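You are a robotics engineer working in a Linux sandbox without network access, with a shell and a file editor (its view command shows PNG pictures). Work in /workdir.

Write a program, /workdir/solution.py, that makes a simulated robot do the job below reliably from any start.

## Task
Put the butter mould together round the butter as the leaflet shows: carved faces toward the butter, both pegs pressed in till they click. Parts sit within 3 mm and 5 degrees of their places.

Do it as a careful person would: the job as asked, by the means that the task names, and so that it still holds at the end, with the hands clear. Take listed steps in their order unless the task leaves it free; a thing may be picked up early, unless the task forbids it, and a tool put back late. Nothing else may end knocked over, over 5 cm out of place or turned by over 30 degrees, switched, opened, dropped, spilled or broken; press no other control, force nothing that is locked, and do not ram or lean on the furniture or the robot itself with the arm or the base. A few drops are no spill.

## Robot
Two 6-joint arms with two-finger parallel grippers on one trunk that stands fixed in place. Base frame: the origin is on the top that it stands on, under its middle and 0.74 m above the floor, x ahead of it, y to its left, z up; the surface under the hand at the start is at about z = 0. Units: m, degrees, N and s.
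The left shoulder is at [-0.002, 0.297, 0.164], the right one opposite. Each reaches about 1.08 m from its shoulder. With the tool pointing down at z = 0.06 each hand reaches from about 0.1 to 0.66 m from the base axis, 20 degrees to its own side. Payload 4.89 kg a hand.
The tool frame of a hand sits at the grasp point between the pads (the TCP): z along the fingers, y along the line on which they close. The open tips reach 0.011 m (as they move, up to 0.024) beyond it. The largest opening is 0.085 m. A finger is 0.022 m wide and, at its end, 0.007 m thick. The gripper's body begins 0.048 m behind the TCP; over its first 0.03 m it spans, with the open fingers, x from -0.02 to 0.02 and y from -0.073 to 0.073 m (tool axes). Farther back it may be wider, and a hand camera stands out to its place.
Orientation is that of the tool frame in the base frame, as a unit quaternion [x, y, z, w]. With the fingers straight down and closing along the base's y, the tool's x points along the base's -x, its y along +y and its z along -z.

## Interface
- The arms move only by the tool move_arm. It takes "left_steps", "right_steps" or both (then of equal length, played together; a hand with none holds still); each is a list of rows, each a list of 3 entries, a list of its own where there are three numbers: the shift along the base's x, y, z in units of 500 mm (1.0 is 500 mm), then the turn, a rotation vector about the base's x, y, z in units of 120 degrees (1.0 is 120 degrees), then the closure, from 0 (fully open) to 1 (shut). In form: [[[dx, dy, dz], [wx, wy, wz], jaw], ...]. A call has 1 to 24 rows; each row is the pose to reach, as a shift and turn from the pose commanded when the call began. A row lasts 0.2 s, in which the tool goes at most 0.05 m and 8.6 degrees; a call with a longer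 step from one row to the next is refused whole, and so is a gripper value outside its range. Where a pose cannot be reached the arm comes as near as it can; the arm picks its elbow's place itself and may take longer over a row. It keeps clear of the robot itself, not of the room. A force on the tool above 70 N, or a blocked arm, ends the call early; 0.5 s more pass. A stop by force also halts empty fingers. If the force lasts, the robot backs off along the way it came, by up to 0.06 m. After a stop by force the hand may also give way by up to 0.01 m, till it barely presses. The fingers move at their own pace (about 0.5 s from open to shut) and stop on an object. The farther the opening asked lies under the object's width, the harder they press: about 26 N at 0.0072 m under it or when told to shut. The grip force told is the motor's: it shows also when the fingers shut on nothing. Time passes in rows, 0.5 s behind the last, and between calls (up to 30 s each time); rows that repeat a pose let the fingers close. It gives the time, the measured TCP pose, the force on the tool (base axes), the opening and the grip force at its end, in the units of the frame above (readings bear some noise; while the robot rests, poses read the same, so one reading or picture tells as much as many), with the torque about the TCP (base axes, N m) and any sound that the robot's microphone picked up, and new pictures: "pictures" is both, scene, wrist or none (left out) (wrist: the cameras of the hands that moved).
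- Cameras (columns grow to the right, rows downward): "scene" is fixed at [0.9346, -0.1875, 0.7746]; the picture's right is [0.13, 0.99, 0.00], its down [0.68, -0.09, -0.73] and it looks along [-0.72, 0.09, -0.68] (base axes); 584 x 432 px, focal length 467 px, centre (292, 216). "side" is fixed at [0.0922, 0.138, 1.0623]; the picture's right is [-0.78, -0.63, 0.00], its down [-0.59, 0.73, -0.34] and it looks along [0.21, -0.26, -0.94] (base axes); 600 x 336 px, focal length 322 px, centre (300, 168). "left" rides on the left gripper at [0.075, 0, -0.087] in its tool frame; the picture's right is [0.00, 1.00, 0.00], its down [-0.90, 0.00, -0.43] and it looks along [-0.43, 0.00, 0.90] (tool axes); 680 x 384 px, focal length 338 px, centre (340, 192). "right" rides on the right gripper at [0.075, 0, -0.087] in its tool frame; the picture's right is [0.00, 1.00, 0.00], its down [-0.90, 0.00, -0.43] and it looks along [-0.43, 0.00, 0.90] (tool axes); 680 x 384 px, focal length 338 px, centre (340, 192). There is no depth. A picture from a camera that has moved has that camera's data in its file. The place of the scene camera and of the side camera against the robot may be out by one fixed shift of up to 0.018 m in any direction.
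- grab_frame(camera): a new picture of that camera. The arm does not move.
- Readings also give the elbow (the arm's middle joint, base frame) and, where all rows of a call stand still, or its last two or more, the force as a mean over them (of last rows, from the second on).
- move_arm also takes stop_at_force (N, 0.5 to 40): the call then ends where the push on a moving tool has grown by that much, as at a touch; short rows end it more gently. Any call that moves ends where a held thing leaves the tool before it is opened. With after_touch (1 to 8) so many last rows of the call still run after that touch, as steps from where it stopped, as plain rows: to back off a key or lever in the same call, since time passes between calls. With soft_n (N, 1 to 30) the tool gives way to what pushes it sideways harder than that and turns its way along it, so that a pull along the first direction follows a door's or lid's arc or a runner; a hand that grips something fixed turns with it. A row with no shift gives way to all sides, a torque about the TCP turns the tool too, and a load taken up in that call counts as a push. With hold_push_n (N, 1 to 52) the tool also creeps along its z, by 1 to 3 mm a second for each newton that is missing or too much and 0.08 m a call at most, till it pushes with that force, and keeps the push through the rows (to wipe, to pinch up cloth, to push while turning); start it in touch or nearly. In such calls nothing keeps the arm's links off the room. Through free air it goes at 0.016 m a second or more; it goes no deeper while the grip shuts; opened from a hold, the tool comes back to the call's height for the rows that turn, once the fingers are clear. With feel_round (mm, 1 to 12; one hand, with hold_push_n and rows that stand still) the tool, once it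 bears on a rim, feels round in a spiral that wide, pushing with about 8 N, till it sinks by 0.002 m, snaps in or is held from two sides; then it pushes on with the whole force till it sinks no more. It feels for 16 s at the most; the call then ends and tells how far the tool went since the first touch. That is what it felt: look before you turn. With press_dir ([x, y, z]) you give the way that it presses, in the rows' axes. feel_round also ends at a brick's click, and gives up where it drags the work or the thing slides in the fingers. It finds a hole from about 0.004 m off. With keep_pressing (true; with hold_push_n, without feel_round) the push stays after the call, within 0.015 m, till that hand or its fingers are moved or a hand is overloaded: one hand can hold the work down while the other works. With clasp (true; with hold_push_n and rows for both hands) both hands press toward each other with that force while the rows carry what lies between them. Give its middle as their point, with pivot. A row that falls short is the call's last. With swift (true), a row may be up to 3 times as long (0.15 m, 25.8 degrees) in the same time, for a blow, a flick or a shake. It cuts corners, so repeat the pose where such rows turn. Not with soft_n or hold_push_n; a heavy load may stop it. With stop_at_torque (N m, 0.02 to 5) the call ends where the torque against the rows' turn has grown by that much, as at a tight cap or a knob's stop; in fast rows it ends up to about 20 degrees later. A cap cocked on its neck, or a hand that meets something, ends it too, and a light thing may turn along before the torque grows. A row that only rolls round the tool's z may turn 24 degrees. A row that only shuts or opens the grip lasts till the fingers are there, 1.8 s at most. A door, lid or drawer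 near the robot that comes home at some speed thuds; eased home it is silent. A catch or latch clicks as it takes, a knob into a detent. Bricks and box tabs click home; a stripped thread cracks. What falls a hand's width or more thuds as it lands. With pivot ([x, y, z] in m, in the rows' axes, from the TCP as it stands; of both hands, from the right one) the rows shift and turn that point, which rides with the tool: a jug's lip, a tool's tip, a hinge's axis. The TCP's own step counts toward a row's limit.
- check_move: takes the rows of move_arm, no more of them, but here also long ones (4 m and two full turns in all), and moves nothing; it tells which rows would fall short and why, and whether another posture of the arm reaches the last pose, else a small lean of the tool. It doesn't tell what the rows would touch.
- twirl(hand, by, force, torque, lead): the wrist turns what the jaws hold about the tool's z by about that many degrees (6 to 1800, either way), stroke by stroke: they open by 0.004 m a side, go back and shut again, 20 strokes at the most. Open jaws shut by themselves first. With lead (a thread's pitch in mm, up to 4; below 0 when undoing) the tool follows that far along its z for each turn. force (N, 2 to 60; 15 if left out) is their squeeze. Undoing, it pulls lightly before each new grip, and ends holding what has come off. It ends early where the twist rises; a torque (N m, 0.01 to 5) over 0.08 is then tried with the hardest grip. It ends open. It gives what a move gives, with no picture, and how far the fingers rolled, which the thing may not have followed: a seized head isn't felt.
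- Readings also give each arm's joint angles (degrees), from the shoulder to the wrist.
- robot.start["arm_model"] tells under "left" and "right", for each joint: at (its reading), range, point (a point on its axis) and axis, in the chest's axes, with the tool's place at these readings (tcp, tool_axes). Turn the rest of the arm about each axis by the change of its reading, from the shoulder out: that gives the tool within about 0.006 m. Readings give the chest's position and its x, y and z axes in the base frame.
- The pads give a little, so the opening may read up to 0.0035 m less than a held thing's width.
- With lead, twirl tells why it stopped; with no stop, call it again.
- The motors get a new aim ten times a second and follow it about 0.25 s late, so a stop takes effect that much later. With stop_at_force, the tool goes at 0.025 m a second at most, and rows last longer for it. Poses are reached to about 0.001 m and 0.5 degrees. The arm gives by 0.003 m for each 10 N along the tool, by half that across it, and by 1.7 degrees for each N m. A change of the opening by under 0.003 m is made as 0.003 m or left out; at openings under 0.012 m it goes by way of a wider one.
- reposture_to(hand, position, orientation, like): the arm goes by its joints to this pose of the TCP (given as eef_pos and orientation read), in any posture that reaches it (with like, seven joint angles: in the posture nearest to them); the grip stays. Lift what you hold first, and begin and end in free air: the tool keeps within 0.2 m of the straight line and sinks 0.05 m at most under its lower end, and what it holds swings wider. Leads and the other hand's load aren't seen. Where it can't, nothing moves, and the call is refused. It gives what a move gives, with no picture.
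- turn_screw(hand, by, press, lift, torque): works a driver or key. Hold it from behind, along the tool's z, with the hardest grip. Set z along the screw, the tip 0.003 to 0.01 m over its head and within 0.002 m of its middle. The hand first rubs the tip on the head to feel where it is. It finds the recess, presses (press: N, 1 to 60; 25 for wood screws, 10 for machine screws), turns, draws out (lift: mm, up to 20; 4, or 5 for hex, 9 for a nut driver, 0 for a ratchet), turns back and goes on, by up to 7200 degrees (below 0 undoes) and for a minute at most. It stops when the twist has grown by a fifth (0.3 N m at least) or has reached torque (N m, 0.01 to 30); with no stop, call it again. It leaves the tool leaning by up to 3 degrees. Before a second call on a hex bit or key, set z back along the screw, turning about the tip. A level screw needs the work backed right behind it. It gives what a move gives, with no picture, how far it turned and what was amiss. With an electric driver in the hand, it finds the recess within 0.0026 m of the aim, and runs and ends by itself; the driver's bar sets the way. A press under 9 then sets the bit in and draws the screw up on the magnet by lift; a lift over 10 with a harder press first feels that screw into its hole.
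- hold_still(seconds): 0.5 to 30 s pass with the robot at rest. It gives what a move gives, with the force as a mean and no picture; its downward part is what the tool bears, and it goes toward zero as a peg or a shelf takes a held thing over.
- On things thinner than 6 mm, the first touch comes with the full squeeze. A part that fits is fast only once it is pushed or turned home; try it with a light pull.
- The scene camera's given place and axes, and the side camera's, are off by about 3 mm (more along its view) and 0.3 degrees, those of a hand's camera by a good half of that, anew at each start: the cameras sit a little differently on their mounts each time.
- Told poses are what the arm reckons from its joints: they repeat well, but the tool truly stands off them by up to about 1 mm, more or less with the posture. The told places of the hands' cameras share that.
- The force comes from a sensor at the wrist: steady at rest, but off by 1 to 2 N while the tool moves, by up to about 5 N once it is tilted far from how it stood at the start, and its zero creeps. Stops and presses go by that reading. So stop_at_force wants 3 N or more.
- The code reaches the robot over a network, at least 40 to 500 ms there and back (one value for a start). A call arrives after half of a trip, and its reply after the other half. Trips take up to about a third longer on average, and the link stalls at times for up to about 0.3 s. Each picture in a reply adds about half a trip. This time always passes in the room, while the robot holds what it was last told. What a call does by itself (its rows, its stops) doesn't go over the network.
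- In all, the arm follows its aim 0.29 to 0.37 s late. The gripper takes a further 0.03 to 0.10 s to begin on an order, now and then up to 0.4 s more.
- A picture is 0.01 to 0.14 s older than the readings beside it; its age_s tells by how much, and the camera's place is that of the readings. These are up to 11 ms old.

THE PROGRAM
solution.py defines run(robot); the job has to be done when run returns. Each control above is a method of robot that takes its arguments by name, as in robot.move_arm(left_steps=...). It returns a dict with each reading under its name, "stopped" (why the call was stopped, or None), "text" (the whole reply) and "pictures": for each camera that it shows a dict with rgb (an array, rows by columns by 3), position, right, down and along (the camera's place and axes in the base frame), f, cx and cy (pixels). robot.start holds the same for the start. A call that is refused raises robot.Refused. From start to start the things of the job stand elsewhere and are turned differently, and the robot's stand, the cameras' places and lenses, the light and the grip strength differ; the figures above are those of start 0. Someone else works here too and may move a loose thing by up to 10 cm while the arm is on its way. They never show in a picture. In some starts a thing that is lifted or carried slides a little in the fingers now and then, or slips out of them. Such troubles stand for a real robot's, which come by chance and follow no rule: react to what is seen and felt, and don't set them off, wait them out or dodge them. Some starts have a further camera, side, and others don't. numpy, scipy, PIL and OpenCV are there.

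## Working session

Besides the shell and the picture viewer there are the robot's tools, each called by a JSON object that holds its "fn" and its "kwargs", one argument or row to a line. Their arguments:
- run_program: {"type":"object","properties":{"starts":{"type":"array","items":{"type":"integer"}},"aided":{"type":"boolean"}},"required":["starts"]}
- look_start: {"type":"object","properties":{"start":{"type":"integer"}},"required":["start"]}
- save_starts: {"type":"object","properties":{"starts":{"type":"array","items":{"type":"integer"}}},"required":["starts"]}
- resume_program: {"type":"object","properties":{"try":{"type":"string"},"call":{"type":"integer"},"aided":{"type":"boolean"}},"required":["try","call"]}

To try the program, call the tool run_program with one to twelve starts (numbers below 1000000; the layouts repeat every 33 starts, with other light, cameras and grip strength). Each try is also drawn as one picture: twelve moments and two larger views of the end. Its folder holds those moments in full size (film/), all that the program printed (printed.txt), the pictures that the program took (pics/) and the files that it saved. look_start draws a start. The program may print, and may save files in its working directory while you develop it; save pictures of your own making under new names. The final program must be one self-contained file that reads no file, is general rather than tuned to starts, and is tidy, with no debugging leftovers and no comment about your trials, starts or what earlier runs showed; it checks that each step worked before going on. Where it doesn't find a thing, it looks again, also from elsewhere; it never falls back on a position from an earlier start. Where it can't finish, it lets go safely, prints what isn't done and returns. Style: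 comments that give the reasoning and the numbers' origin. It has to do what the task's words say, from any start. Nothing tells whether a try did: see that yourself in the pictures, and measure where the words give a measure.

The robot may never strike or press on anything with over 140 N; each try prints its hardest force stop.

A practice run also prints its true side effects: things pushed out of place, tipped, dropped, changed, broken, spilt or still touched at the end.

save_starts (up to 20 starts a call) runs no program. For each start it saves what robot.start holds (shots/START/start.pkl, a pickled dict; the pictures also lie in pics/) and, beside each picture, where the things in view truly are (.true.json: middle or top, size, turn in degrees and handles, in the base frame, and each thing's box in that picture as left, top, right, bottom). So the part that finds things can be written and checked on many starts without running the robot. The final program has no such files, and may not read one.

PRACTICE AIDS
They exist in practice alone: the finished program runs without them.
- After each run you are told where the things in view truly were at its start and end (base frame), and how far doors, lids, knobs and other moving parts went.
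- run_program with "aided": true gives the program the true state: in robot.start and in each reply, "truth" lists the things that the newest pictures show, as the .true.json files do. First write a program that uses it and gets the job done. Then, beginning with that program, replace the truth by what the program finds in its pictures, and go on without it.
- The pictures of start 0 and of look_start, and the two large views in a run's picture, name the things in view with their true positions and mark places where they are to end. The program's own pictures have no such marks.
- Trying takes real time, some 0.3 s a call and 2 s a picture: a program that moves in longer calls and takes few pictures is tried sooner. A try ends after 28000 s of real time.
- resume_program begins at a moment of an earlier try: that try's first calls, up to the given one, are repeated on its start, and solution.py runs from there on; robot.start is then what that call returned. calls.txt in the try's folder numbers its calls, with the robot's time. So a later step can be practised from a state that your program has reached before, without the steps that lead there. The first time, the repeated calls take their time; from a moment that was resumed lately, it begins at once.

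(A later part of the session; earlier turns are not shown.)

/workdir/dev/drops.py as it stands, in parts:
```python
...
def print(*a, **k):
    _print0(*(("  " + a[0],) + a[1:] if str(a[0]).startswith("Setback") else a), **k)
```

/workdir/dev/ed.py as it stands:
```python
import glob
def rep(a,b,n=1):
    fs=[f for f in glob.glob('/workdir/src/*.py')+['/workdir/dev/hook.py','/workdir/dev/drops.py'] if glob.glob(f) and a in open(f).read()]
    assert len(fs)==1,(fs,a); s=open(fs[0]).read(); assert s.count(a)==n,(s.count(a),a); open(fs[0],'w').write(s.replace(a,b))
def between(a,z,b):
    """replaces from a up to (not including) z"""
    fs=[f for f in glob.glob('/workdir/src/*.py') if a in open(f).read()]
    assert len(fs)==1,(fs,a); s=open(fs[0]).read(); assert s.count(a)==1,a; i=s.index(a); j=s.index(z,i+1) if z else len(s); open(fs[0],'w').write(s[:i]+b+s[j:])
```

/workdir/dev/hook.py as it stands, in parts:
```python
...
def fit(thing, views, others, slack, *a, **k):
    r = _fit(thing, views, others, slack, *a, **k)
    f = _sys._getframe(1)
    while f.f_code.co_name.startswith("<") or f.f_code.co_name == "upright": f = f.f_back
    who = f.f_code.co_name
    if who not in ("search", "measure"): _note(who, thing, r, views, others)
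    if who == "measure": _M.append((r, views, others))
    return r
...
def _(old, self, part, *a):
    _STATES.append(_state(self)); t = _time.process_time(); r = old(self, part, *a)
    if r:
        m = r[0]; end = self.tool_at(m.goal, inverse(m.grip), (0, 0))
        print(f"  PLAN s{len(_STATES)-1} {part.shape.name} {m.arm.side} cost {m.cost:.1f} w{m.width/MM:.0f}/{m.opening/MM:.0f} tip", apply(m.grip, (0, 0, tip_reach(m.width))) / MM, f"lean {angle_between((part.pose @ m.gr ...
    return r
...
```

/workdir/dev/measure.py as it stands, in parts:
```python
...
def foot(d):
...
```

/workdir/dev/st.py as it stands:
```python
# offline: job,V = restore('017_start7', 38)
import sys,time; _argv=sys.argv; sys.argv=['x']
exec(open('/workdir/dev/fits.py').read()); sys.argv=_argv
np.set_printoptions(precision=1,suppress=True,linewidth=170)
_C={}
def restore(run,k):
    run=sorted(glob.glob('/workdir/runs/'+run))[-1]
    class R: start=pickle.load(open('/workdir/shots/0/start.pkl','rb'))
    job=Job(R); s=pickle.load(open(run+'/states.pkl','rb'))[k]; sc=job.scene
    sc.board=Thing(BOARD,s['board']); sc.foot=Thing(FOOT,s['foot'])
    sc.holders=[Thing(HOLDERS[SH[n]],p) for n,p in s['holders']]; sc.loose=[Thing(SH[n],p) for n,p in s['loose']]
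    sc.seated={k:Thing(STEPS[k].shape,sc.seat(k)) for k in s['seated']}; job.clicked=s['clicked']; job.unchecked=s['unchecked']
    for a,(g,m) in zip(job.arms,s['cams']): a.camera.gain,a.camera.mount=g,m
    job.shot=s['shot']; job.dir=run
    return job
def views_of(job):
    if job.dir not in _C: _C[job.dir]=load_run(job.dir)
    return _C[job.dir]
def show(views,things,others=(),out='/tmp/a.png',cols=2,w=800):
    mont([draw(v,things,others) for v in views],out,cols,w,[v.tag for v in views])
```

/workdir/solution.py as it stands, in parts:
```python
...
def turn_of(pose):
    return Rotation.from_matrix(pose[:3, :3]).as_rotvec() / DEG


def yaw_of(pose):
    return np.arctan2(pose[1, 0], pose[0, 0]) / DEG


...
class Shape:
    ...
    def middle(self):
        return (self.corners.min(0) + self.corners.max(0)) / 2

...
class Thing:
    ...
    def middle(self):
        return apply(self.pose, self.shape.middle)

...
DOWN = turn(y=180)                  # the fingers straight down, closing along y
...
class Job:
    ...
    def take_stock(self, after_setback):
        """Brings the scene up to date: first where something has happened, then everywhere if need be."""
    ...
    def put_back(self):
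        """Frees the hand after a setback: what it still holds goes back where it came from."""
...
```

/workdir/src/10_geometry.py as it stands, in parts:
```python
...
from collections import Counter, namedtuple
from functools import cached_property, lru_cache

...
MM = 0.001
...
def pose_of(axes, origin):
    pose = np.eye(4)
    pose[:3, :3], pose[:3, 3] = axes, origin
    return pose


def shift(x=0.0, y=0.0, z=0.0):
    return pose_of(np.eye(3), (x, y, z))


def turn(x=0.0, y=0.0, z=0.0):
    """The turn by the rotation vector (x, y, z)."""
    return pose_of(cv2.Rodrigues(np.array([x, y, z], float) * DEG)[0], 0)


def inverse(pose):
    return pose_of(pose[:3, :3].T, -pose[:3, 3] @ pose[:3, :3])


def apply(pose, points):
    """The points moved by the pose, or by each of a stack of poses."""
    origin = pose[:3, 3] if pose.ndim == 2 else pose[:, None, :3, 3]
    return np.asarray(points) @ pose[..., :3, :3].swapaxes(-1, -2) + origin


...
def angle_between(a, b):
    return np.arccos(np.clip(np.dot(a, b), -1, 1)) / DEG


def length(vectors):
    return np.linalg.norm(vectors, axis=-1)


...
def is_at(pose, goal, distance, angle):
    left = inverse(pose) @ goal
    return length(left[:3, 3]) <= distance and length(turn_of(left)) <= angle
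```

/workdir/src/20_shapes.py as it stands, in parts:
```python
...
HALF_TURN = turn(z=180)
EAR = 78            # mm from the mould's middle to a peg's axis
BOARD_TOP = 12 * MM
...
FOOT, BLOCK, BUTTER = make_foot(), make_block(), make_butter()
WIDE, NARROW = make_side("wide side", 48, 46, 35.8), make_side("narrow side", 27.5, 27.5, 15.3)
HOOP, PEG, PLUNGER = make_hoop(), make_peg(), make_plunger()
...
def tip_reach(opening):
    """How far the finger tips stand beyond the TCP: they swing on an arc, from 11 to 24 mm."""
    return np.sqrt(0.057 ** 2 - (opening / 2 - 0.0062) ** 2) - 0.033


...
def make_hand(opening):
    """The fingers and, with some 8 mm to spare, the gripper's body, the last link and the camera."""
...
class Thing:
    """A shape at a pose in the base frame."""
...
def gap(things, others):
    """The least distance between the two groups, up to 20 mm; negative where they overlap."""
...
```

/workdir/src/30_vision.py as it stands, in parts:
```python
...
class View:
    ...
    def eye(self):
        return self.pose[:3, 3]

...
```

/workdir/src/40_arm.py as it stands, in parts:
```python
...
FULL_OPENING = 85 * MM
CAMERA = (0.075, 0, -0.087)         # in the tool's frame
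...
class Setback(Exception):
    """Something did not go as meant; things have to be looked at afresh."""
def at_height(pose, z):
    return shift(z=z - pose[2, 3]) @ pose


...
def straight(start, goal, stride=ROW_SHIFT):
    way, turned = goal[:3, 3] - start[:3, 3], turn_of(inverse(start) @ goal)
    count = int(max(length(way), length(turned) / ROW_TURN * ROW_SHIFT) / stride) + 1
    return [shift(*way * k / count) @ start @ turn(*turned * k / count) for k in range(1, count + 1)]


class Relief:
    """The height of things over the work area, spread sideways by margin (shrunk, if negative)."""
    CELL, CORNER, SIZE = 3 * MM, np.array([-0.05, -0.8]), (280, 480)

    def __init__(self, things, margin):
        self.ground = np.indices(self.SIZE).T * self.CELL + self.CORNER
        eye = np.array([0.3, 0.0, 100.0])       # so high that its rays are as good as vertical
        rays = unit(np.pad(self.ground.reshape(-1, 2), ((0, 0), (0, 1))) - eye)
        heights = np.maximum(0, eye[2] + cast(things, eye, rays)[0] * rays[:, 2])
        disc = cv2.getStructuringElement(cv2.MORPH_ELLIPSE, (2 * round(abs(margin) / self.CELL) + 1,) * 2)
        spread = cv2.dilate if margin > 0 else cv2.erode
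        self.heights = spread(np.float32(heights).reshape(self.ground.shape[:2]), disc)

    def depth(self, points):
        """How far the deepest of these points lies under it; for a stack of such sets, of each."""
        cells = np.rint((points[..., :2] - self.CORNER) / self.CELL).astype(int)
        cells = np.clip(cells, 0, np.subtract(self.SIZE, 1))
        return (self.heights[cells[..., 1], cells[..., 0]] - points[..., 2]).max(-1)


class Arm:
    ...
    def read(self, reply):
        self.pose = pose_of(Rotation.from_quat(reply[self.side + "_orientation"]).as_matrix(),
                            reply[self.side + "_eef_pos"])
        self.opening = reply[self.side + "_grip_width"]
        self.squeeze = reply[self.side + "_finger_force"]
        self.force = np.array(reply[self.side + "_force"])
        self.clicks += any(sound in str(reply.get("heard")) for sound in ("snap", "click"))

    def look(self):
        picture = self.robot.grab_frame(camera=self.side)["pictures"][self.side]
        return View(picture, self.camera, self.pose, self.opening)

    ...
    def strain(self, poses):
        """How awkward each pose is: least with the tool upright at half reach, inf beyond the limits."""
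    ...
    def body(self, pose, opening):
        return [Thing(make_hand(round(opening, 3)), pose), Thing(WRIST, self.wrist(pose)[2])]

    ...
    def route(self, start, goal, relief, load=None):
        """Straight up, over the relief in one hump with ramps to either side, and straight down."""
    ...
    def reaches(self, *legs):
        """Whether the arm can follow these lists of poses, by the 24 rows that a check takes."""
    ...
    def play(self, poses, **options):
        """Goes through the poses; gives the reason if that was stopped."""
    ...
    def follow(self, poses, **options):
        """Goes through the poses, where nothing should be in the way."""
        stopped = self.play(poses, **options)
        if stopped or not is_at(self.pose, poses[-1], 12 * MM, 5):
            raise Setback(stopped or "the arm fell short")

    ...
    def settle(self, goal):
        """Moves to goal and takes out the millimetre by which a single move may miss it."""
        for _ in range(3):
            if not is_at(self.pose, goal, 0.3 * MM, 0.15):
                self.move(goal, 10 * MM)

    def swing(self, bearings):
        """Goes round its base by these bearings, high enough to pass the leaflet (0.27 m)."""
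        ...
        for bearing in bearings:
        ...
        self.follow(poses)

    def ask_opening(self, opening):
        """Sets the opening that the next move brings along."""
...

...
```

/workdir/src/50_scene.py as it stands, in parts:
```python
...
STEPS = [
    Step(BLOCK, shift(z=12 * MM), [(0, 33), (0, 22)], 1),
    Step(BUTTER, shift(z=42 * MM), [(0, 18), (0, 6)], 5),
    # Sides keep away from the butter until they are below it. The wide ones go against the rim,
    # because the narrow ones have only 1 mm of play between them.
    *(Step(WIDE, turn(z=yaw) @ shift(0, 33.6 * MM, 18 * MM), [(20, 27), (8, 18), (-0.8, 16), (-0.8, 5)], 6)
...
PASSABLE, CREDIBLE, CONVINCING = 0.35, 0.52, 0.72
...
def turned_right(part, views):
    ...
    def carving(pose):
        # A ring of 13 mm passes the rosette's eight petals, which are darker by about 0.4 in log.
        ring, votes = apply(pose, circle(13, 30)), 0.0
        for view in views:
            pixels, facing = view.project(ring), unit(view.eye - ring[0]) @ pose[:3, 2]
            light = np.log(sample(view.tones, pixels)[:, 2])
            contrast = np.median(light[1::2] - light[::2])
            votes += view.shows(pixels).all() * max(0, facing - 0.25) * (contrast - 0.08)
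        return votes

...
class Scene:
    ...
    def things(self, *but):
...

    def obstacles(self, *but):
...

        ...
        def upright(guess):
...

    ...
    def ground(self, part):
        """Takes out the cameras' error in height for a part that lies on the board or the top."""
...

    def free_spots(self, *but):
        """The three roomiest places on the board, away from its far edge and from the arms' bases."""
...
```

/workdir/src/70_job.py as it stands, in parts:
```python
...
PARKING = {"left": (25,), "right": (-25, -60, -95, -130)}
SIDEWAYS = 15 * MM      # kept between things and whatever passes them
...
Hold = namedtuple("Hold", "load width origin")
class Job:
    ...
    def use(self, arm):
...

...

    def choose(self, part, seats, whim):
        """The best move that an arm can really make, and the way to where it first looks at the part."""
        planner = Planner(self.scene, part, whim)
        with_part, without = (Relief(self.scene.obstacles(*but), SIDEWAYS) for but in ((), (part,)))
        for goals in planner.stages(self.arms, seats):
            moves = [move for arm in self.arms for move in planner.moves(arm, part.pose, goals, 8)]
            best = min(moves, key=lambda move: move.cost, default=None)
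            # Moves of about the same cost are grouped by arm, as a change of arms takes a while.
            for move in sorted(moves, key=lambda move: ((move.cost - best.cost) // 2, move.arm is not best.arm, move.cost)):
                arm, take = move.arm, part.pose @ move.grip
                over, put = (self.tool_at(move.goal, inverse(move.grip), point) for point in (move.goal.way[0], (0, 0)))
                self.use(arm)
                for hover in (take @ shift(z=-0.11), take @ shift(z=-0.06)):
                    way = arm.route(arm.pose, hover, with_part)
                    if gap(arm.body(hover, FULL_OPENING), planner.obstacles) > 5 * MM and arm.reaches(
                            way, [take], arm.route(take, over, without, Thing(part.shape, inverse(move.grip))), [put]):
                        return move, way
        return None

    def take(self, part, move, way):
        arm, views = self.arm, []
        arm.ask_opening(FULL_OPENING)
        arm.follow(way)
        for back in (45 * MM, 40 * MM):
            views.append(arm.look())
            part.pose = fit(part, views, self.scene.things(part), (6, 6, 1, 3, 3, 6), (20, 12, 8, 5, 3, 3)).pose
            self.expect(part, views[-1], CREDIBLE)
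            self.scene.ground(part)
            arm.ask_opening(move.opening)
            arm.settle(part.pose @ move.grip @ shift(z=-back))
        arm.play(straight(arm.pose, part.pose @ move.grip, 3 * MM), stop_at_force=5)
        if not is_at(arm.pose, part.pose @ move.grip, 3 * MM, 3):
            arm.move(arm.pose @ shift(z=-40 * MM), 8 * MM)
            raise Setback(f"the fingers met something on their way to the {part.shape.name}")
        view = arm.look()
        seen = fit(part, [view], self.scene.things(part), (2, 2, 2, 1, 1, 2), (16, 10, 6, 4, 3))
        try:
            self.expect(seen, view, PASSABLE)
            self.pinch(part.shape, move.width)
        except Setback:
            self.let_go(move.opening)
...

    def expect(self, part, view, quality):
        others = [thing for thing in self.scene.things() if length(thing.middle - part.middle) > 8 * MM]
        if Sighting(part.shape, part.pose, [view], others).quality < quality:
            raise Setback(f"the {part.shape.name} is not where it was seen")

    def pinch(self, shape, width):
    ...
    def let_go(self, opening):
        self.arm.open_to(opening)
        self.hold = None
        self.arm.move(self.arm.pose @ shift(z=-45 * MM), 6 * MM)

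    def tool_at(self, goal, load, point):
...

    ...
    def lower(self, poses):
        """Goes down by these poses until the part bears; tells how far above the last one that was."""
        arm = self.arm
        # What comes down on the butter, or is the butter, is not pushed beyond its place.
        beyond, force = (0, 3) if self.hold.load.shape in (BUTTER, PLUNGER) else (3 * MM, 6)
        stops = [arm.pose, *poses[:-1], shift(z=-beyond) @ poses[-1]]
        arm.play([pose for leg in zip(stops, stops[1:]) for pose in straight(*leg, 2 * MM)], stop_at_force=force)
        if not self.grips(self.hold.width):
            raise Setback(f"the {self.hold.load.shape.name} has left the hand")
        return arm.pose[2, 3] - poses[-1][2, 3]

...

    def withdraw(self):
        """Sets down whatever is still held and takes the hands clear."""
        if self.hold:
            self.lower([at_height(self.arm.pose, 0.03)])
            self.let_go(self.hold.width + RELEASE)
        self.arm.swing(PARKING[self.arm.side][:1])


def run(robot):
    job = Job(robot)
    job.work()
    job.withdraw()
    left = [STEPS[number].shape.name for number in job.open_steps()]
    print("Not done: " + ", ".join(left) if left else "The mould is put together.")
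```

```bash
cd /workdir; cat > src/60_plan.py <<'EOF'


# ------------------------------------------------------------------------------------------------
# Choosing how to grip a part and where to take it
# ------------------------------------------------------------------------------------------------

# Where a part can be pinched: a point between the pads (mm), the line on which they close, the
# width there (mm), and a cost that is 0 for the grip that a person would choose.
X, Y, Z = turn(z=90), np.eye(4), turn(x=90)
PINCHES = {
    BLOCK: [((0, 0, 25), Y, 55, 0), ((0, 0, 25), X, 75, 1), ((0, 0, 10), Y, 55, 1), ((0, 0, 10), X, 75, 2),
            ((0, 0, 15), Z, 30, 1)],
    BUTTER: [((0, 0, 26), Y, 52, 0), ((0, 0, 26), X, 72, 0), ((0, 0, 23), Z, 46, 3)],
    WIDE: [((0, 0, 83), Y, 10, 0), ((0, 0, 7), Y, 10, 1), ((0, 8, 55), X, 72, 0),
           *(((x, 0, z), Y, 10, 2) for x in (-38, 38) for z in (12, 35, 80))],
    NARROW: [((0, 0, 83), Y, 10, 0), ((0, 0, 7), Y, 10, 1), *(((0, 0, z), X, 55, 2) for z in (65, 45, 20)),
             *(((x, 0, z), Y, 10, 2) for x in (-20, 20) for z in (35, 78)), ((0, 8, 55), X, 31, 2)],
    HOOP: [*(((x, 0, 10), Y, 28, 0) for x in (-EAR, EAR)), *(((x, 0, 8), Z, 16, 2) for x in (-EAR, EAR)),
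           *(((0, y, 10), Y, 14, 2) for y in (-46, 46)), *(((0, y, 8), Z, 16, 2) for y in (-46, 46))],
    PEG: [*(((0, 0, 93), line, 22, 0) for line in (X, Y)),
          *(((0, 0, z), line, 10, 2) for line in (X, Y) for z in (65, 25))],
    PLUNGER: [((0, 0, 48), X, 30, 0), ((0, 0, 48), Y, 30, 0), ((0, 0, 6), Y, 54, 3), ((0, 0, 6), X, 74, 3)]}
# Where a finger can go under the wide side: x and z (mm) on an edge of its ledge's face, the way
# inward from there (degrees about y), and how far it is to the opposite edge.
SCOOPS = [*((x, z, inward, 87) for z, inward in ((87, 180), (0, 0)) for x in (0, -22, 22)),
          *((x, z, inward, 96) for x, inward in ((-48, 90), (48, 270)) for z in (45, 25, 60, 73))]

# The turns (rotation vectors) in which a part rests on the board: upright first, then those from
# which it takes more and more new grips to get it upright.
ON_A_SIDE = [(90, 0), (-90, 0), (0, 90), (0, -90)]
STANCES = {BLOCK: [[(0, 0)], ON_A_SIDE],
           BUTTER: [[(0, 0), (180, 0)], ON_A_SIDE],
           WIDE: [[(0, 0)], [(90, 0), (0, 90), (0, -90)], [(180, 0)]],
           NARROW: [[(0, 0)], [(90, 0), (-83.3, 0), (0, 90), (0, -90)]],
           HOOP: [[(0, 0), (180, 0)]],
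           PEG: [[(86, 0), (-86, 0), (0, 86), (0, -86)]],
           PLUNGER: [[(0, 0)], [(104, 0), (-104, 0), (0, 115), (0, -115)]]}

# The part is to end at foot @ place @ stance, coming by way as in STEPS.
Goal = namedtuple("Goal", "place stance way in_mould")
# grip is the tool's pose in the held part's frame. The fingers come in at opening, go along path
# (poses in the frame of the part as it lay; for a plain pinch just the grip) and close on width.
Move = namedtuple("Move", "cost arm grip path width opening goal")
# Like grips at one place of a part, as arrays; sides numbers the directions that they come from.
Family = namedtuple("Family", "width openings grips paths costs sides")
RELEASE = 6 * MM        # the fingers open only this much to let go, as other parts stand close by
BACK_OFF = shift(z=-45 * MM)


def pinch_family(shape, aim, line, width, cost):
    """The grips at this aim, with the hand coming from any side and biting more or less deeply."""
    bites = np.array(list(itertools.product(range(0, 360, 15), (0, 5, -5, 10, -10), range(8, -25, -3))))
    offsets = np.array([turn(y=pitch) @ shift(aside * MM, 0, deep * MM) for pitch, aside, deep in bites])
    tips = shift(*np.multiply(aim, MM)) @ line @ offsets

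    def distances(xs, ys, zs):
        points = apply(tips, np.array(list(itertools.product(ys, xs, zs)))[:, [1, 0, 2]] * MM)
        return shape.distances(points.reshape(-1, 3)).min(0).reshape(len(tips), len(ys), -1)

    under_pads = distances(range(-10, 11, 4), (width / 2 - 1.5, 1.5 - width / 2), range(-1, -30, -3))
    bearing = (under_pads < 0).sum(2).min(1)        # each point stands for 12 square mm
    fingers = distances(range(-11, 12, 11), (width / 2 + 2, -2 - width / 2), range(0, -36, -7))
    # The inner links close in on the part from 32 mm behind the tips on, sooner when wide open.
    links = distances((-18, 0, 18), (0.4 * width, -0.4 * width), range(-21 if width > 60 else -32, -70, -9))
    good = (bearing >= 2) & (fingers.min((1, 2)) > 0.5 * MM) & (links.min((1, 2)) > 0)
    grips = tips[good] @ shift(z=-tip_reach(width * MM))
    costs = cost + 4 / bearing[good] + 0.12 * abs(bites[good, 1]) + 0.3 * (8 - bites[good, 2])
    openings = min(FULL_OPENING, (width + 18) * MM), (width + 7) * MM
    return Family(width * MM, openings, grips, grips[:, None], costs, bites[good, 0])


def scoop_family(x, z, inward, across):
    """Lying on its ledge, the wide side is too large for the fingers every way. So one of them goes
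    under a raised edge and tips it up about the opposite edge, until the other can close on it."""
    width, opening = 10 * MM, 36 * MM
    edge = shift(x * MM, width / 2, z * MM) @ turn(y=inward)
    hinge = edge @ shift(z=across * MM)
    grips, paths, costs = [], [], []
    for bite, tilt in itertools.product((4, 5.5, 8, 11), (25, 38, 50)):
        tipped = [hinge @ turn(x=-angle) @ shift(z=-across * MM) for angle in np.linspace(0, tilt, 5)]
        # The tool keeps its last tilt throughout, and presses on by 6 mm so as not to lose the edge.
        path = [pose_of(tipped[-1][:3, :3], at[:3, 3]) @ shift(0, -opening / 2, deep * MM - tip_reach(opening))
                for at, deep in zip([edge @ shift(z=-3 * MM), *tipped[:-1]], bite + np.array([0, 0, 2, 4, 6]))]
        held = shift(0, -width / 2, (bite + 6) * MM - tip_reach(width))
        grips.append(edge @ held)
        paths.append(path + [tipped[-1] @ held])
        costs.append(4 + 20 / bite + 0.1 * min(abs(x), abs(z - 45)))
    return Family(width, (opening,), np.array(grips), np.array(paths), np.array(costs), np.full(len(costs), inward))


@lru_cache(maxsize=None)
def families(shape):
    """All grips of a part, either way round but rather with the camera where it sees more of it."""
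    plain = [pinch_family(shape, *pinch) for pinch in PINCHES[shape]]
    plain += [scoop_family(*scoop) for scoop in SCOOPS if shape is WIDE]
    both = []
    for width, openings, grips, paths, costs, sides in plain:
        grips, paths = (np.vstack([poses, poses @ HALF_TURN]) for poses in (grips, paths))
        costs = np.tile(costs, 2) + 15 * length(apply(grips, [CAMERA])[:, 0] - shape.middle)
        both.append(Family(width, openings, grips, paths, costs, np.r_[sides, sides + 360]))
    return both


class Planner:
    """Weighs the ways of moving one part among the other things, by the models alone."""

    def __init__(self, scene, arms, part, whim):
        self.scene, self.arms, self.shape, self.whim = scene, arms, part.shape, whim
        self.obstacles, self.spots = scene.obstacles(part), scene.free_spots(part)
        self.relief = Relief(self.obstacles, -3 * MM)

    def rough_costs(self, arm, tools, width):
        costs = arm.strain(tools)
        possible = np.isfinite(costs)
        buried = self.relief.depth(apply(tools[possible], make_hand(width).corners)) > -0.3 * MM
        costs[possible] += np.where(buried, np.inf, 0)
        return costs

    def squeeze_in(self, arm, pose, path, width, opening):
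        """The cost of the tightest place as the hand comes to the part at pose, or leaves it."""
        room = gap(arm.body(pose @ path[-1], width), self.obstacles)
        for back in (0, 15 * MM, 45 * MM):
            if room > 0.3 * MM:
                hand = arm.body(pose @ path[0] @ shift(z=-back), opening)
                room = min(room, gap(hand, self.obstacles), 10 * gap(hand, [Thing(self.shape, pose)]))
        return 0.25 * max(0, 6 - room / MM) if room > 0.3 * MM else np.inf

    def moves(self, arm, pose, goals, count):
        """Up to count good and different moves from pose to any of the goals."""
        ends = [self.scene.foot.pose @ goal.place @ goal.stance for goal in goals]
        choices = []
        for kind, (width, openings, grips, paths, costs, sides) in enumerate(families(self.shape)):
            # After a setback the whim grows, so that the same move isn't tried again and again.
            costs = costs + self.whim * self.scene.random.random(720)[sides]
            first, last = pose @ paths[:, 0], pose @ paths[:, -1]
            costs += self.rough_costs(arm, first, openings[-1])
            travel = (last - first)[:, :3, 3]       # a scoop only works upward
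            usable = np.flatnonzero(np.isfinite(costs) & (travel[:, 2] >= 0.5 * length(travel)))
            for end, end_pose in enumerate(ends):
                totals = costs[usable] + self.rough_costs(arm, end_pose @ grips[usable], width)
                choices += [(cost, kind, k, end) for cost, k in zip(totals, usable) if cost < np.inf]

        found, ways_in, tried = [], {}, Counter()
        for cost, kind, k, end in sorted(choices):
            width, openings, grips, paths, _, sides = families(self.shape)[kind]
            if len(found) == count or len(ways_in) > 150:
                break
            if tried[kind, sides[k]] >= 12 or tried[kind, sides[k], end]:
                continue
            if (kind, k) not in ways_in:
                ways_in[kind, k] = min((self.squeeze_in(arm, pose, paths[k], width, opening) + 0.4 * rank, opening)
                                       for rank, opening in enumerate(openings))
            way_in, opening = ways_in[kind, k]
            if way_in < np.inf:
                cost += way_in + self.squeeze_in(arm, ends[end], [grips[k]], width, width + RELEASE)
                tried[kind, sides[k]] += 6 if cost < np.inf else 1
                if cost < np.inf:
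                    tried[kind, sides[k], end] = 1
                    found.append(Move(cost, arm, grips[k], paths[k], width, opening, goals[end]))
        return found

    def leads_to(self, pose, goals):
        return any(self.moves(arm, pose, goals, 1) for arm in self.arms)

    def rests(self, stances):
        """The goals on free spots of the board in these stances."""
        goals = []
        for stance in (turn(*vector) for vector in stances):
            corners = apply(stance, self.shape.corners)
            stance = shift(*-apply(stance, self.shape.middle)[:2], -corners[:, 2].min()) @ stance
            for spot, yaw in itertools.product(self.spots, range(0, 360, 45)):
                place = shift(*spot) @ turn(z=yaw)
                if gap([Thing(self.shape, place @ stance)], self.obstacles[:-2]) > 10 * MM:
                    goals.append(Goal(inverse(self.scene.foot.pose) @ place, stance, [(0, 25), (0, 8)], False))
        return goals

    def stages(self, seats):
        """Lists of goals, best first: the seat, then rests from which a new grip gets the part on."""
        better = seats
        yield seats
        for stances in STANCES[self.shape]:
            goals = [goal for goal in self.rests(stances)
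                     if not seats or self.leads_to(self.scene.foot.pose @ goal.place @ goal.stance, better)]
            better = better + goals
            yield goals
EOF
cat > /tmp/e.py <<'EOF'
import sys; sys.path.insert(0,'/workdir/dev')
from ed import *
rep("darker by about 0.4 in log.","darker by 0.5 in log blue.")
rep("(contrast - 0.08)","(contrast - 0.15)")
between('    def choose(self, part, seats, whim):','    def expect(','''    def choose(self, part, seats, whim):
        """The best move that an arm can really make, and the way to where it first looks at the part."""
        planner = Planner(self.scene, self.arms, part, whim)
        with_part, without = (Relief(self.scene.obstacles(*but), SIDEWAYS) for but in ((), (part,)))
        for goals in planner.stages(seats):
            moves = [move for arm in self.arms for move in planner.moves(arm, part.pose, goals, 8)]
            best = min(moves, key=lambda move: move.cost, default=None)
            # Moves of about the same cost are grouped by arm, as a change of arms takes a while.
            moves.sort(key=lambda move: ((move.cost - best.cost) // 2, move.arm is not best.arm, move.cost))
            for move in moves:
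                arm, path, load = move.arm, list(part.pose @ move.path), Thing(part.shape, inverse(move.grip))
                over, put = (self.tool_at(move.goal, load.pose, point) for point in (move.goal.way[0], (0, 0)))
                self.use(arm)
                for hover in (path[0] @ shift(z=-0.11), path[0] @ shift(z=-0.06)):
                    way = arm.route(arm.pose, hover, with_part)
                    if gap(arm.body(hover, FULL_OPENING), planner.obstacles) > 5 * MM and arm.reaches(
                            way, path[:1], arm.route(path[-1], over, without, load), [put], [put @ BACK_OFF]):
                        return move, way
        return None

    def take(self, part, move, way):
        arm, views = self.arm, []
        arm.ask_opening(FULL_OPENING)
        arm.follow(way)
        for back in (45 * MM, 40 * MM):
            views.append(arm.look())
            part.pose = fit(part, views, self.scene.things(part), (6, 6, 1, 3, 3, 6), (20, 12, 8, 5, 3, 3)).pose
            self.expect(part, views[-1], CREDIBLE)
            self.scene.ground(part)
            arm.ask_opening(move.opening)
            arm.settle(part.pose @ move.path[0] @ shift(z=-back))
        path = list(part.pose @ move.path)
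        arm.play(straight(arm.pose, path[0], 3 * MM), stop_at_force=5)
        try:
            if not is_at(arm.pose, path[0], 3 * MM, 3):
                raise Setback(f"the fingers met something on their way to the {part.shape.name}")
            view = arm.look()
            seen = fit(part, [view], self.scene.things(part), (2, 2, 2, 1, 1, 2), (16, 10, 6, 4, 3))
            self.expect(seen, view, PASSABLE)
            if path[1:]:
                arm.follow(through(path, 4 * MM), stop_at_force=12)
            self.pinch(part.shape, move.width)
        except Setback:
            self.let_go(move.opening)
            raise
        self.scene.loose.remove(part)
        taken = path[-1] @ inverse(move.grip)
        self.hold = Hold(Thing(part.shape, inverse(arm.pose) @ taken), move.width, taken)

''')
rep("self.arm.move(self.arm.pose @ shift(z=-45 * MM), 6 * MM)","self.arm.move(self.arm.pose @ BACK_OFF, 6 * MM)")
rep('''        stops = [arm.pose, *poses[:-1], shift(z=-beyond) @ poses[-1]]
        arm.play([pose for leg in zip(stops, stops[1:]) for pose in straight(*leg, 2 * MM)], stop_at_force=force)
''','''        arm.play(through([arm.pose, *poses[:-1], shift(z=-beyond) @ poses[-1]], 2 * MM), stop_at_force=force)
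''')
rep('''class Relief:''','''def through(stops, stride):
    return [pose for leg in zip(stops, stops[1:]) for pose in straight(*leg, stride)]


class Relief:''')
between('    def withdraw(self):','def run(robot):','''    def withdraw(self):
        """Sets down whatever is still held and takes the hands clear, each as far as it will go."""
        if self.hold:
            with suppress(Setback):
                self.lower([at_height(self.arm.pose, 0.03)])
            with suppress(Setback):
                self.let_go(self.hold.width + RELEASE)
        with suppress(Setback):
            self.arm.swing(PARKING[self.arm.side][:1])


''')
rep('from functools import','from contextlib import suppress\nfrom functools import')
EOF
python /tmp/e.py; cat >> dev/st.py <<'EOF'
def plan(job,part,number,n=2):
    t=time.time(); step=STEPS[number]; pl=Planner(job.scene,job.arms,part,0); seats=[Goal(step.seat,s,step.way,True) for s in step.shape.alike]
    for i,goals in enumerate(pl.stages(seats)):
        ms=sorted([m for a in job.arms for m in pl.moves(a,part.pose,goals,8)],key=lambda m:m.cost)
        for m in ms[:n]:
            end=job.tool_at(m.goal,inverse(m.grip),(0,0))
            print(f"  stage {i} ({len(goals)}) {m.arm.side} cost {m.cost:.1f} w{m.width/MM:.0f}/{m.opening/MM:.0f} tip", apply(m.grip,(0,0,tip_reach(m.width)))/MM, f"lean {angle_between((part.pose @ m.path[0])[:3,2],(0,0,-1)):.0f}>{angle_between(end[:3,2],(0,0,-1)):.0f}",m.goal.stance[2,:3],'SCOOP'*(len(m.path)>1),f'{time.time()-t:.0f}s')
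        if ms: return ms
    print('  none',f'{time.time()-t:.0f}s')
EOF
cat > /tmp/t.py <<'EOF'
exec(open('/workdir/dev/st.py').read())
job=restore('017_start7',38); plan(job,[p for p in job.scene.loose if p.shape is PLUNGER][0],9)
job=restore('017_start19',8); part=job.scene.loose[-1]; print(part.shape.name,part.middle/MM); plan(job,part,2)
for yaw in (0,90,180,270):
    part.pose=shift(.3,.03,BOARD_TOP)@turn(z=yaw)@shift(0,-.045,.005)@turn(x=-83.3); print(yaw,part.corners[:,2].min()); plan(job,part,2)
EOF
python /tmp/t.py
```

```text
  stage 0 (2) left cost 19.8 w30/48 tip [-6.9  0.  44. ] lean 55>60 [0. 0. 1.]  2s
  stage 0 (2) right cost 20.1 w30/48 tip [-6.9  0.  44. ] lean 55>60 [0. 0. 1.]  2s
wide side [477.6  20.2  21.2]
  stage 2 (53) left cost 14.7 w10/36 tip [-31.   0.  73.] lean 37>0 [-1.  0.  0.] SCOOP 17s
  stage 2 (53) left cost 14.7 w10/36 tip [-31.   0.  73.] lean 37>0 [-1.  0.  0.] SCOOP 17s
0 0.012034146752307571
  stage 0 (1) right cost 13.6 w10/36 tip [ 0.   0.  75.5] lean 33>0 [0. 0. 1.] SCOOP 1s
  stage 0 (1) left cost 13.8 w10/36 tip [ 0.   0.  75.5] lean 33>0 [0. 0. 1.] SCOOP 1s
90 0.012034146752307571
  stage 0 (1) right cost 13.5 w10/36 tip [ 0.   0.  75.5] lean 33>0 [0. 0. 1.] SCOOP 1s
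  stage 0 (1) right cost 13.6 w10/36 tip [ 0.   0.  75.5] lean 33>0 [0. 0. 1.] SCOOP 1s
180 0.012034146752307571
  stage 0 (1) right cost 15.8 w10/36 tip [22.   0.  75.5] lean 33>0 [0. 0. 1.] SCOOP 0s
  stage 0 (1) left cost 15.9 w10/36 tip [22.   0.  75.5] lean 33>0 [0. 0. 1.] SCOOP 0s
270 0.012034146752307571
  stage 0 (1) right cost 13.5 w10/36 tip [ 0.   0.  75.5] lean 33>0 [0. 0. 1.] SCOOP 1s
  stage 0 (1) right cost 13.6 w10/36 tip [ 0.   0.  75.5] lean 33>0 [0. 0. 1.] SCOOP 1s
```

```bash
cd /workdir; cat > dev/build.sh <<'EOF'
#!/bin/sh
cd /workdir
case "$1" in
final) cat src/*.py > solution.py;;
"") cat src/*.py dev/hook.py > solution.py;;
*) (cat src/*.py; sed "/^#EXTRA/r dev/$1.py" dev/hook.py) > solution.py;;
esac
python -c "import ast;ast.parse(open('/workdir/solution.py').read())"; wc -l solution.py
EOF
cat > dev/lab.py <<'EOF'
# test fixture: lays a wide side on its ledge and tries to take it up
def _lab(self):
    self.take_stock(False); sc = self.scene
    def tilted(spot, yaw):
        st = turn(x=-35); st = shift(0, -0.045, -apply(st, WIDE.corners)[:, 2].min()) @ st
        return Goal(inverse(sc.foot.pose) @ shift(*spot) @ turn(z=yaw), st, [(0, 25), (0, 8)], False)
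    part = min((p for p in sc.loose if p.shape is WIDE), key=lambda p: p.middle[0])
    spot = sc.free_spots(part)[0]; print("spot", spot / MM)
    goals = [tilted(spot, y) for y in range(0, 360, 90)]
    plan = self.choose(part, goals, 0); self.take(part, *plan); self.put(plan[0].goal)
    fam = families(WIDE); costs = [f.costs.copy() for f in fam]
    for test in ("drag", 2, 1, 0, 2, 1):
        try:
            if self.hold: self.put_back()
            self.unchecked = spot; self.take_stock(True)
            part = min((p for p in sc.loose if p.shape is WIDE), key=lambda p: length(p.middle - spot))
            if test == "drag":
                arm = self.arm; tools = np.array([shift(*apply(part.pose, (0, -.005, .035))) @ turn(z=yaw_of(part.pose) + y) @ DOWN @ shift(z=-tip_reach(.05) - .01) for y in (90, -90)])
                over = tools[arm.strain(tools).argmin()]; arm.ask_opening(.05)
                arm.follow(arm.route(arm.pose, over, Relief(sc.obstacles(), SIDEWAYS))); arm.settle(over)
                arm.play(straight(over, shift(z=-.015) @ over, 2 * MM), stop_at_force=4); p0 = arm.pose; print("touch", arm.force)
                print("drag", arm.play(straight(p0, shift(-.015, .015) @ p0 @ turn(z=25), 4 * MM), hold_push_n=6), arm.force, (arm.pose - p0)[:3, 3] / MM, arm.reply["text"][:200])
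                want = arm.pose @ inverse(p0) @ part.pose; arm.move(arm.pose @ BACK_OFF, 6 * MM); part.pose = want
                self.unchecked = spot; self.take_stock(True); part = min((p for p in sc.loose if p.shape is WIDE), key=lambda p: length(p.middle - spot))
                print("drag error", (part.pose - want)[:3, 3] / MM, turn_of(part.pose @ inverse(want))); continue
            for f, c in zip(fam, costs):
                if f.paths.shape[1] > 1: f.costs[:] = c + 100 * (np.arange(len(c)) % 3 != test)
            plan = self.choose(part, goals, 0); self.take(part, *plan); self.put(plan[0].goal); print("scoop", test, "ok")
        except Setback as e: print("scoop", test, e)
Job.work = _lab
EOF
cd dev; python - <<'EOF'
from ed import *
rep("(part.pose @ m.grip)[:3, 2]","(part.pose @ m.path[0])[:3, 2]")
rep('''"seat" if m.goal.in_mould else''','''"SCOOP" * (len(m.path) > 1), "seat" if m.goal.in_mould else''')
EOF
cd ..; dev/build.sh lab
```

```text
1909 solution.py
```

{"fn": "run_program", "kwargs": {
  "starts": [19,7]
}}

```text
start 19: the program ran to its end; ended at 532 s after 318 calls; force stops 0; side effects: none; picture: runs/018_start19/film.png
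truly, at the start (base frame, m): carved rosette block middle [0.26, -0.291, 0.027], turned 107.0 degrees; cold butter pat middle [0.15, -0.311, 0.033], turned 144.0 degrees; wide mould side middle [0.448, 0.065, 0.057], turned -90.0 degrees; wide mould side middle [0.363, 0.125, 0.057], turned -90.0 degrees; narrow mould side middle [0.448, -0.315, 0.057], turned -90.0 degrees; narrow mould side middle [0.448, -0.415, 0.057], turned -90.0 degrees; mould hoop middle [0.182, 0.084, 0.02], turned -124.0 degrees; butter plunger middle [0.148, -0.074, 0.041], turned 166.0 degrees; locking peg middle [0.34, -0.315, 0.064], turned -90.0 degrees; locking peg middle [0.34, -0.415, 0.064], turned -90.0 degrees; butter mould leaflet middle [0.611, 0.081, 0.133], turned -86.0 degrees; yellow t-shirt middle [0.608, -0.295, 0.032], its own corners (two of the hem, then the upper outer ends) [[0.547, -0.298, 0.002], [0.601, -0.292, 0.001], [0.642, -0.396, 0.001], [0.558, -0.217, 0.001]], the middle of its top edge [0.691, -0.304, 0.003], 19% lying open; folded green t-shirt middle [0.595, -0.62, 0.031], turned 91.0 degrees; folded blue t-shirt middle [0.585, -0.624, 0.01], turned 89.0 degrees; butter mould foot middle [0.35, -0.135, 0.027], turned -90.0 degrees
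truly, at the end (base frame, m): carved rosette block middle [0.26, -0.291, 0.027], turned 107.0 degrees; cold butter pat middle [0.15, -0.311, 0.033], turned 144.0 degrees; wide mould side middle [0.448, 0.065, 0.057], turned -90.0 degrees; wide mould side middle [0.237, -0.158, 0.019], turned 91.0 degrees; narrow mould side middle [0.448, -0.315, 0.057], turned -90.0 degrees; narrow mould side middle [0.448, -0.415, 0.057], turned -90.0 degrees; mould hoop middle [0.182, 0.084, 0.02], turned -124.0 degrees; butter plunger middle [0.136, -0.067, 0.039], turned 164.0 degrees; locking peg middle [0.34, -0.315, 0.064], turned -90.0 degrees; locking peg middle [0.34, -0.415, 0.064], turned -90.0 degrees
spot [ 229.7 -154.8   12.3]
touch [-0.6 -0.8  0.9]
drag None [ 1.1 -2.5  5.8] [-15.3  14.5   0.2] time: 177.0
left_eef_pos: [0.2154, -0.1483,
drag error [ 29.5 -17.2  -0.3] [ 0.1  0.2 24.5]
scoop 2 the fingers missed the wide side
scoop 1 ok
scoop 0 the fingers missed the wide side
scoop 2 ok
scoop 1 the fingers missed the wide side
Not done: rosette block, butter, wide side, wide side, narrow side, narrow side, hoop, peg

start 7: the program ran to its end; ended at 129 s after 50 calls; force stops 0; side effects: bm long1 is still touched; picture: runs/018_start7/film.png
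truly, at the start (base frame, m): carved rosette block middle [0.171, -0.239, 0.027], turned -70.0 degrees; cold butter pat middle [0.275, -0.449, 0.035], turned 117.0 degrees; wide mould side middle [0.448, 0.065, 0.057], turned -90.0 degrees; wide mould side middle [0.363, 0.125, 0.057], turned -90.0 degrees; narrow mould side middle [0.448, -0.315, 0.057], turned -90.0 degrees; narrow mould side middle [0.448, -0.415, 0.057], turned -90.0 degrees; mould hoop middle [0.203, 0.147, 0.02], turned 105.0 degrees; butter plunger middle [0.232, -0.061, 0.044], turned 169.0 degrees; locking peg middle [0.34, -0.315, 0.064], turned -90.0 degrees; locking peg middle [0.34, -0.415, 0.064], turned -90.0 degrees; butter mould leaflet middle [0.625, 0.101, 0.133], turned -93.0 degrees; yellow t-shirt middle [0.608, -0.295, 0.032], its own corners (two of the hem, then the upper outer ends) [[0.547, -0.298, 0.002], [0.601, -0.292, 0.001], [0.642, -0.396, 0.001], [0.558, -0.217, 0.001]], the middle of its top edge [0.691, -0.304, 0.003], 19% lying open; folded green t-shirt middle [0.595, -0.62, 0.031], turned 91.0 degrees; folded blue t-shirt middle [0.585, -0.624, 0.01], turned 89.0 degrees; butter mould foot middle [0.35, -0.135, 0.027], turned -90.0 degrees; blue dairy board middle [0.32, -0.135, 0.018], turned -90.0 degrees
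truly, at the end (base frame, m): carved rosette block middle [0.17, -0.24, 0.027], turned -69.0 degrees; cold butter pat middle [0.275, -0.449, 0.035], turned 117.0 degrees; wide mould side middle [0.448, 0.065, 0.057], turned -90.0 degrees; wide mould side middle [0.223, -0.181, 0.063], turned -6.0 degrees; narrow mould side middle [0.448, -0.315, 0.057], turned -90.0 degrees; narrow mould side middle [0.448, -0.415, 0.057], turned -90.0 degrees; mould hoop middle [0.203, 0.147, 0.02], turned 105.0 degrees; butter plunger middle [0.232, -0.061, 0.044], turned 170.0 degrees; locking peg middle [0.34, -0.315, 0.064], turned -90.0 degrees; locking peg middle [0.34, -0.415, 0.064], turned -90.0 degrees; blue dairy board middle [0.32, -0.135, 0.018], turned -90.0 degrees; butter mould foot middle [0.35, -0.135, 0.027], turned -90.0 degrees; yellow t-shirt middle [0.608, -0.295, 0.032], its own corners (two of the hem, then the upper outer ends) [[0.547, -0.298, 0.002], [0.601, -0.292, 0.001], [0.642, -0.396, 0.001], [0.558, -0.217, 0.001]], the middle of its top edge [0.691, -0.304, 0.003], 19% lying open
spot [ 230.9 -155.7    9.3]
CRASH line 1662, in put
    self.measure(goal)
    ~~~~~~~~~~~~^^^^^^
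  File "solution.py", line 1796, in <lambda>
    setattr(cls, name, lambda self, *a, **k: f(old, self, *a, **k))
                                             ~^^^^^^^^^^^^^^^^^^^^
  File "solution.py", line 1823, in _
    try: old(self, goal)
         ~~~^^^^^^^^^^^^
  File "solution.py", line 1630, in measure
    raise Setback(f"the {load.shape.name} has turned in the hand")
<run_path>.Setback: the wide side has turned in the hand
```

```bash
cd /workdir; cut -c1-150 runs/018_start19/log.txt | grep -v "state\|align\|confirm [^w]" | sed -n 8,75p; echo; cut -c1-150 runs/018_start7/log.txt | head -14
```

```text
       grip 1.0 -> 10.1 F30.9 [ 0.1 -0.3  1. ]
       measure wide side v13-13 e0.93 c0.97 n80 moved [0.2 0.1 0.2] [-0.5  0.  -0.1]
       measure wide side v14-14 e0.94 c0.93 n81 moved [-0.1 -0.3 -0.3] [-0.  -0.1  0. ]
     lowered 0.7 [-0.2 -0.5  2.2] 
       grip 16.0 -> 16.1 F0.0 [-0.5  0.2  1.2]
       confirm wide side v15-18 e0.24 c0.37 n468 moved [-0.1  3.8  4.4] [ 0.3 -1.5  0.2]
       search wide side v15-18 e0.83 c0.99 n405 moved [ 0. -0.  0.] [0. 0. 0.]
   found wide side [ 230.3 -152.3   20.7] up [ 0.  -9.9  1.2] yaw 2 q0.83 cpu4
touch [-0.6 -0.8  0.9]
drag None [ 1.1 -2.5  5.8] [-15.3  14.5   0.2] time: 177.0
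left_eef_pos: [0.2154, -0.1483, 0.0484]
left_orientation: [0.832, 0.554, 0.002, 0.001]
left_force: [1.1, -2.5, 5.8]
left_ft_torque: [0.16, 0.06, 0.09]
left_grip_width: 0.0509
left_finger_f
       confirm wide side v19-22 e0.16 c0.87 n452 moved [ 5.1 -0.4 -3.4] [ 1.1 -7.  -0. ]
       search wide side v19-22 e0.84 c0.99 n406 moved [ 0. -0. -0.] [0. 0. 0.]
   found wide side [ 230.2 -152.3   20.7] up [ 0.  -9.9  1.2] yaw 2 q0.84 cpu4
drag error [ 29.5 -17.2  -0.3] [ 0.1  0.2 24.5]
       confirm wide side v23-26 e0.82 c0.99 n405 moved [0.1 0.1 0. ] [-0.  -0.1 -0.1]
  PLAN s4 wide side left cost 14.6 w10/36 tip [ 0.  0. 73.] lean 33>35 SCOOP rest [ 220.2 -154.1] up [ 0.  -0.6  0.8] cpu1 t 221.5
       take wide side v27-27 e0.87 c1.00 n103 moved [-1.2  1.1  0.5] [-0.2 -0.4 -0.6]
       take wide side v27-28 e0.85 c1.00 n195 moved [-0.5  0.8 -0.4] [-0.2 -0.1  0. ]
       take wide side v29-29 e0.83 c0.97 n77 moved [-1.7  1.  -0.1] [-0.4  0.1  0.2]
       grip 1.0 -> 0.0 F24.0 [ 0.  -0.6  0.5]
       grip 36.0 -> 36.0 F0.0 [ 0.2 -0.4  0.7]
scoop 2 the fingers missed the wide side
       confirm wide side v30-33 e0.32 c0.84 n406 moved [ 0.  -3.2 -2.8] [-0.2 -1.2  0.1]
       search wide side v30-33 e0.82 c0.98 n432 moved [ 0. -0. -0.] [0. 0. 0.]
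   found wide side [ 229.7 -171.    20.7] up [ 0.  -9.9  1.2] yaw 4 q0.82 cpu4
  PLAN s6 wide side left cost 16.8 w10/36 tip [ 0.  0. 73.] lean 45>35 SCOOP rest [ 220.1 -154.2] up [ 0.  -0.6  0.8] cpu1 t 267.2
       take wide side v34-34 e0.86 c0.99 n102 moved [-1.5  1.4  0.5] [-0.3 -0.6 -0.4]
       take wide side v34-35 e0.86 c0.99 n199 moved [-0.6  1.5 -0.9] [-0.3  0.   0.2]
       take wide side v36-36 e0.83 c0.98 n77 moved [-1.8  1.5 -0.5] [-0.3  0.   0.1]
       grip 1.0 -> 10.1 F30.5 [-0.7 -0.4  1.9]
       measure wide side v37-37 e0.90 c0.94 n81 moved [ 1.5 -0.8 -3.7] [-2.2  0.8 -0.5]
       measure wide side v38-38 e0.89 c0.92 n81 moved [-0.1  0.4 -2.1] [-0.1 -0.3 -0.6]
     lowered 2.7 [-0.2 -1.1  0.5] 
       grip 16.0 -> 16.1 F0.5 [ 0.2 -0.3  0.8]
scoop 1 ok
       confirm wide side v39-42 e0.23 c0.39 n484 moved [-0.9  4.9  2.1] [ 2.5 -0.1 -0.1]
       search wide side v39-42 e0.84 c0.99 n405 moved [ 0. -0. -0.] [0. 0. 0.]
   found wide side [ 230.  -155.    20.8] up [ 0.  -9.9  1.2] yaw 90 q0.84 cpu4
       check 16 left : row 7, 8, 9, 10, 11, 12, 13, 14, 15, 16 (row 7: the arm would meet the robot's body; short by 0.006 m and 4.0 degrees; another 
       check 16 left : row 8, 9, 10, 11, 12, 13, 14, 15, 16 (row 8: the arm would meet the robot's body; short by 0.023 m and 14.0 degrees; another po
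       check 20 left : row 7, 8, 9, 10, 11, 12, 13, 14, 15, 16, 17, 18, 19, 20 (row 7: the arm would meet the robot's body; short by 0.006 m and 4.0 d
       check 20 left : row 8, 9, 10, 11, 12, 13, 14, 15, 16, 17, 18, 19, 20 (row 8: the arm would meet the robot's body; short by 0.023 m and 14.0 deg
       check 16 left : row 7, 8, 9, 10, 11, 12, 13, 14, 15, 16 (row 7: the arm would meet the robot's body; short by 0.007 m and 5.0 degrees; another 
       check 16 left : row 8, 9, 10, 11, 12, 13, 14, 15, 16 (row 8: the arm would meet the robot's body; short by 0.024 m and 15.0 degrees; another po
       check 16 left : row 7, 8, 9, 10, 11, 12, 13, 14, 15, 16 (row 7: the arm would meet the robot's body; short by 0.004 m and 2.0 degrees; another 
       check 16 left : row 8, 9, 10, 11, 12, 13, 14 (row 8: the arm would meet the robot's body; short by 0.035 m and 12.0 degrees; another posture of
       check 20 left : row 7, 8, 9, 10, 11, 12, 13, 14, 15, 16, 17, 18, 19, 20 (row 7: the arm would meet the robot's body; short by 0.007 m and 5.0 d
       check 20 left : row 8, 9, 10, 11, 12, 13, 14, 15, 16, 17, 18, 19, 20 (row 8: the arm would meet the robot's body; short by 0.024 m and 15.0 deg
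       check 20 left : row 7, 8, 9, 10, 11, 12, 13, 14, 15, 16, 17, 18, 19, 20 (row 7: the arm would meet the robot's body; short by 0.004 m and 2.0 d
       check 20 left : row 8, 9, 10, 11, 12, 13, 14, 15, 16, 17, 18, 19, 20 (row 8: the arm would meet the robot's body; short by 0.035 m and 12.0 deg
       check 18 left : row 12, 13, 14 (row 12: the arm would meet the robot's body; short by 0.004 m and 7.0 degrees; another posture of the arm reach
       check 18 left : row 13, 14 (row 13: the arm would meet the robot's body; short by 0.008 m and 43.0 degrees; another posture of the arm reaches 
       check 21 left : row 12, 13, 14 (row 12: the arm would meet the robot's body; short by 0.004 m and 7.0 degrees; another posture of the arm reach
       check 21 left : row 13, 14 (row 13: the arm would meet the robot's body; short by 0.008 m and 43.0 degrees; another posture of the arm reaches 
       check 20 left : row 7, 8, 9, 10, 11, 12, 13, 14, 15 (row 7: the arm would meet the robot's body; short by 0.006 m and 4.0 degrees; another post
       check 20 left : row 8, 9, 10, 11, 12, 13, 14, 15 (row 8: the arm would meet the robot's body; short by 0.023 m and 14.0 degrees; another postur
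       check 19 left : row 7, 8, 9, 10, 11, 12, 13, 14 (row 7: the arm would meet the robot's body; short by 0.006 m and 4.0 degrees; another posture 
       check 19 left : row 8, 9, 10, 11, 12, 13, 14 (row 8: the arm would meet the robot's body; short by 0.023 m and 14.0 degrees; another posture of
       check 20 left : row 7, 8, 9, 10, 11, 12, 13, 14, 15 (row 7: the arm would meet the robot's body; short by 0.007 m and 5.0 degrees; another post
       check 20 left : row 8, 9, 10, 11, 12, 13, 14, 15 (row 8: the arm would meet the robot's body; short by 0.024 m and 15.0 degrees; another postur
       check 19 left : row 7, 8, 9, 10, 11, 12, 13, 14 (row 7: the arm would meet the robot's body; short by 0.007 m and 5.0 degrees; another posture 
       check 19 left : row 8, 9, 10, 11, 12, 13, 14 (row 8: the arm would meet the robot's body; short by 0.024 m and 15.0 degrees; another posture of

       find_board board v0-9 e0.85 c0.97 n1553 moved [ 1.   0.2 -2.4] [-0.1 -0.2 -0.1]
survey foot0.67 boar0.85 hoop0.85 plun0.89 butt0.89 peg0.84 peg0.83 wide0.83 wide0.84 narr0.88 narr0.76 rose0.73 [ 321.  -135.8    3.6] [ 0.6 -0.7  2.
spot [ 230.9 -155.7    9.3]
  PLAN s0 wide side left cost 5.3 w10/28 tip [ 0.  0. 75.] lean 0>35  rest [ 230.9 -143.9] up [ 0.  -0.6  0.8] cpu2 t 75.6
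       take wide side v10-10 e0.93 c0.93 n113 moved [-0.3 -0.2  0.3] [ 0.3 -0.2 -0. ]
       take wide side v10-11 e0.94 c0.92 n214 moved [-0.3 -0.  -0.3] [-0.   0.1 -0. ]
       take wide side v12-12 e0.93 c0.77 n99 moved [ 0.3 -0.2 -1.1] [ 0.  -0.1 -0. ]
       grip 1.0 -> 10.0 F42.5 [0.3 0.3 0.3]
       measure wide side v13-13 e0.92 c0.94 n62 moved [-0.4 -1.2 -1. ] [-1.   0.6  0.1]
       measure wide side v14-14 e0.30 c0.64 n131 moved [-0.6  6.  -7.2] [ 1.1  1.2 -0.7]
CRASH line 1662, in put
    self.measure(goal)
    ~~~~~~~~~~~~^^^^^^
  File "solution.py", line 1796, in <lambda>
```

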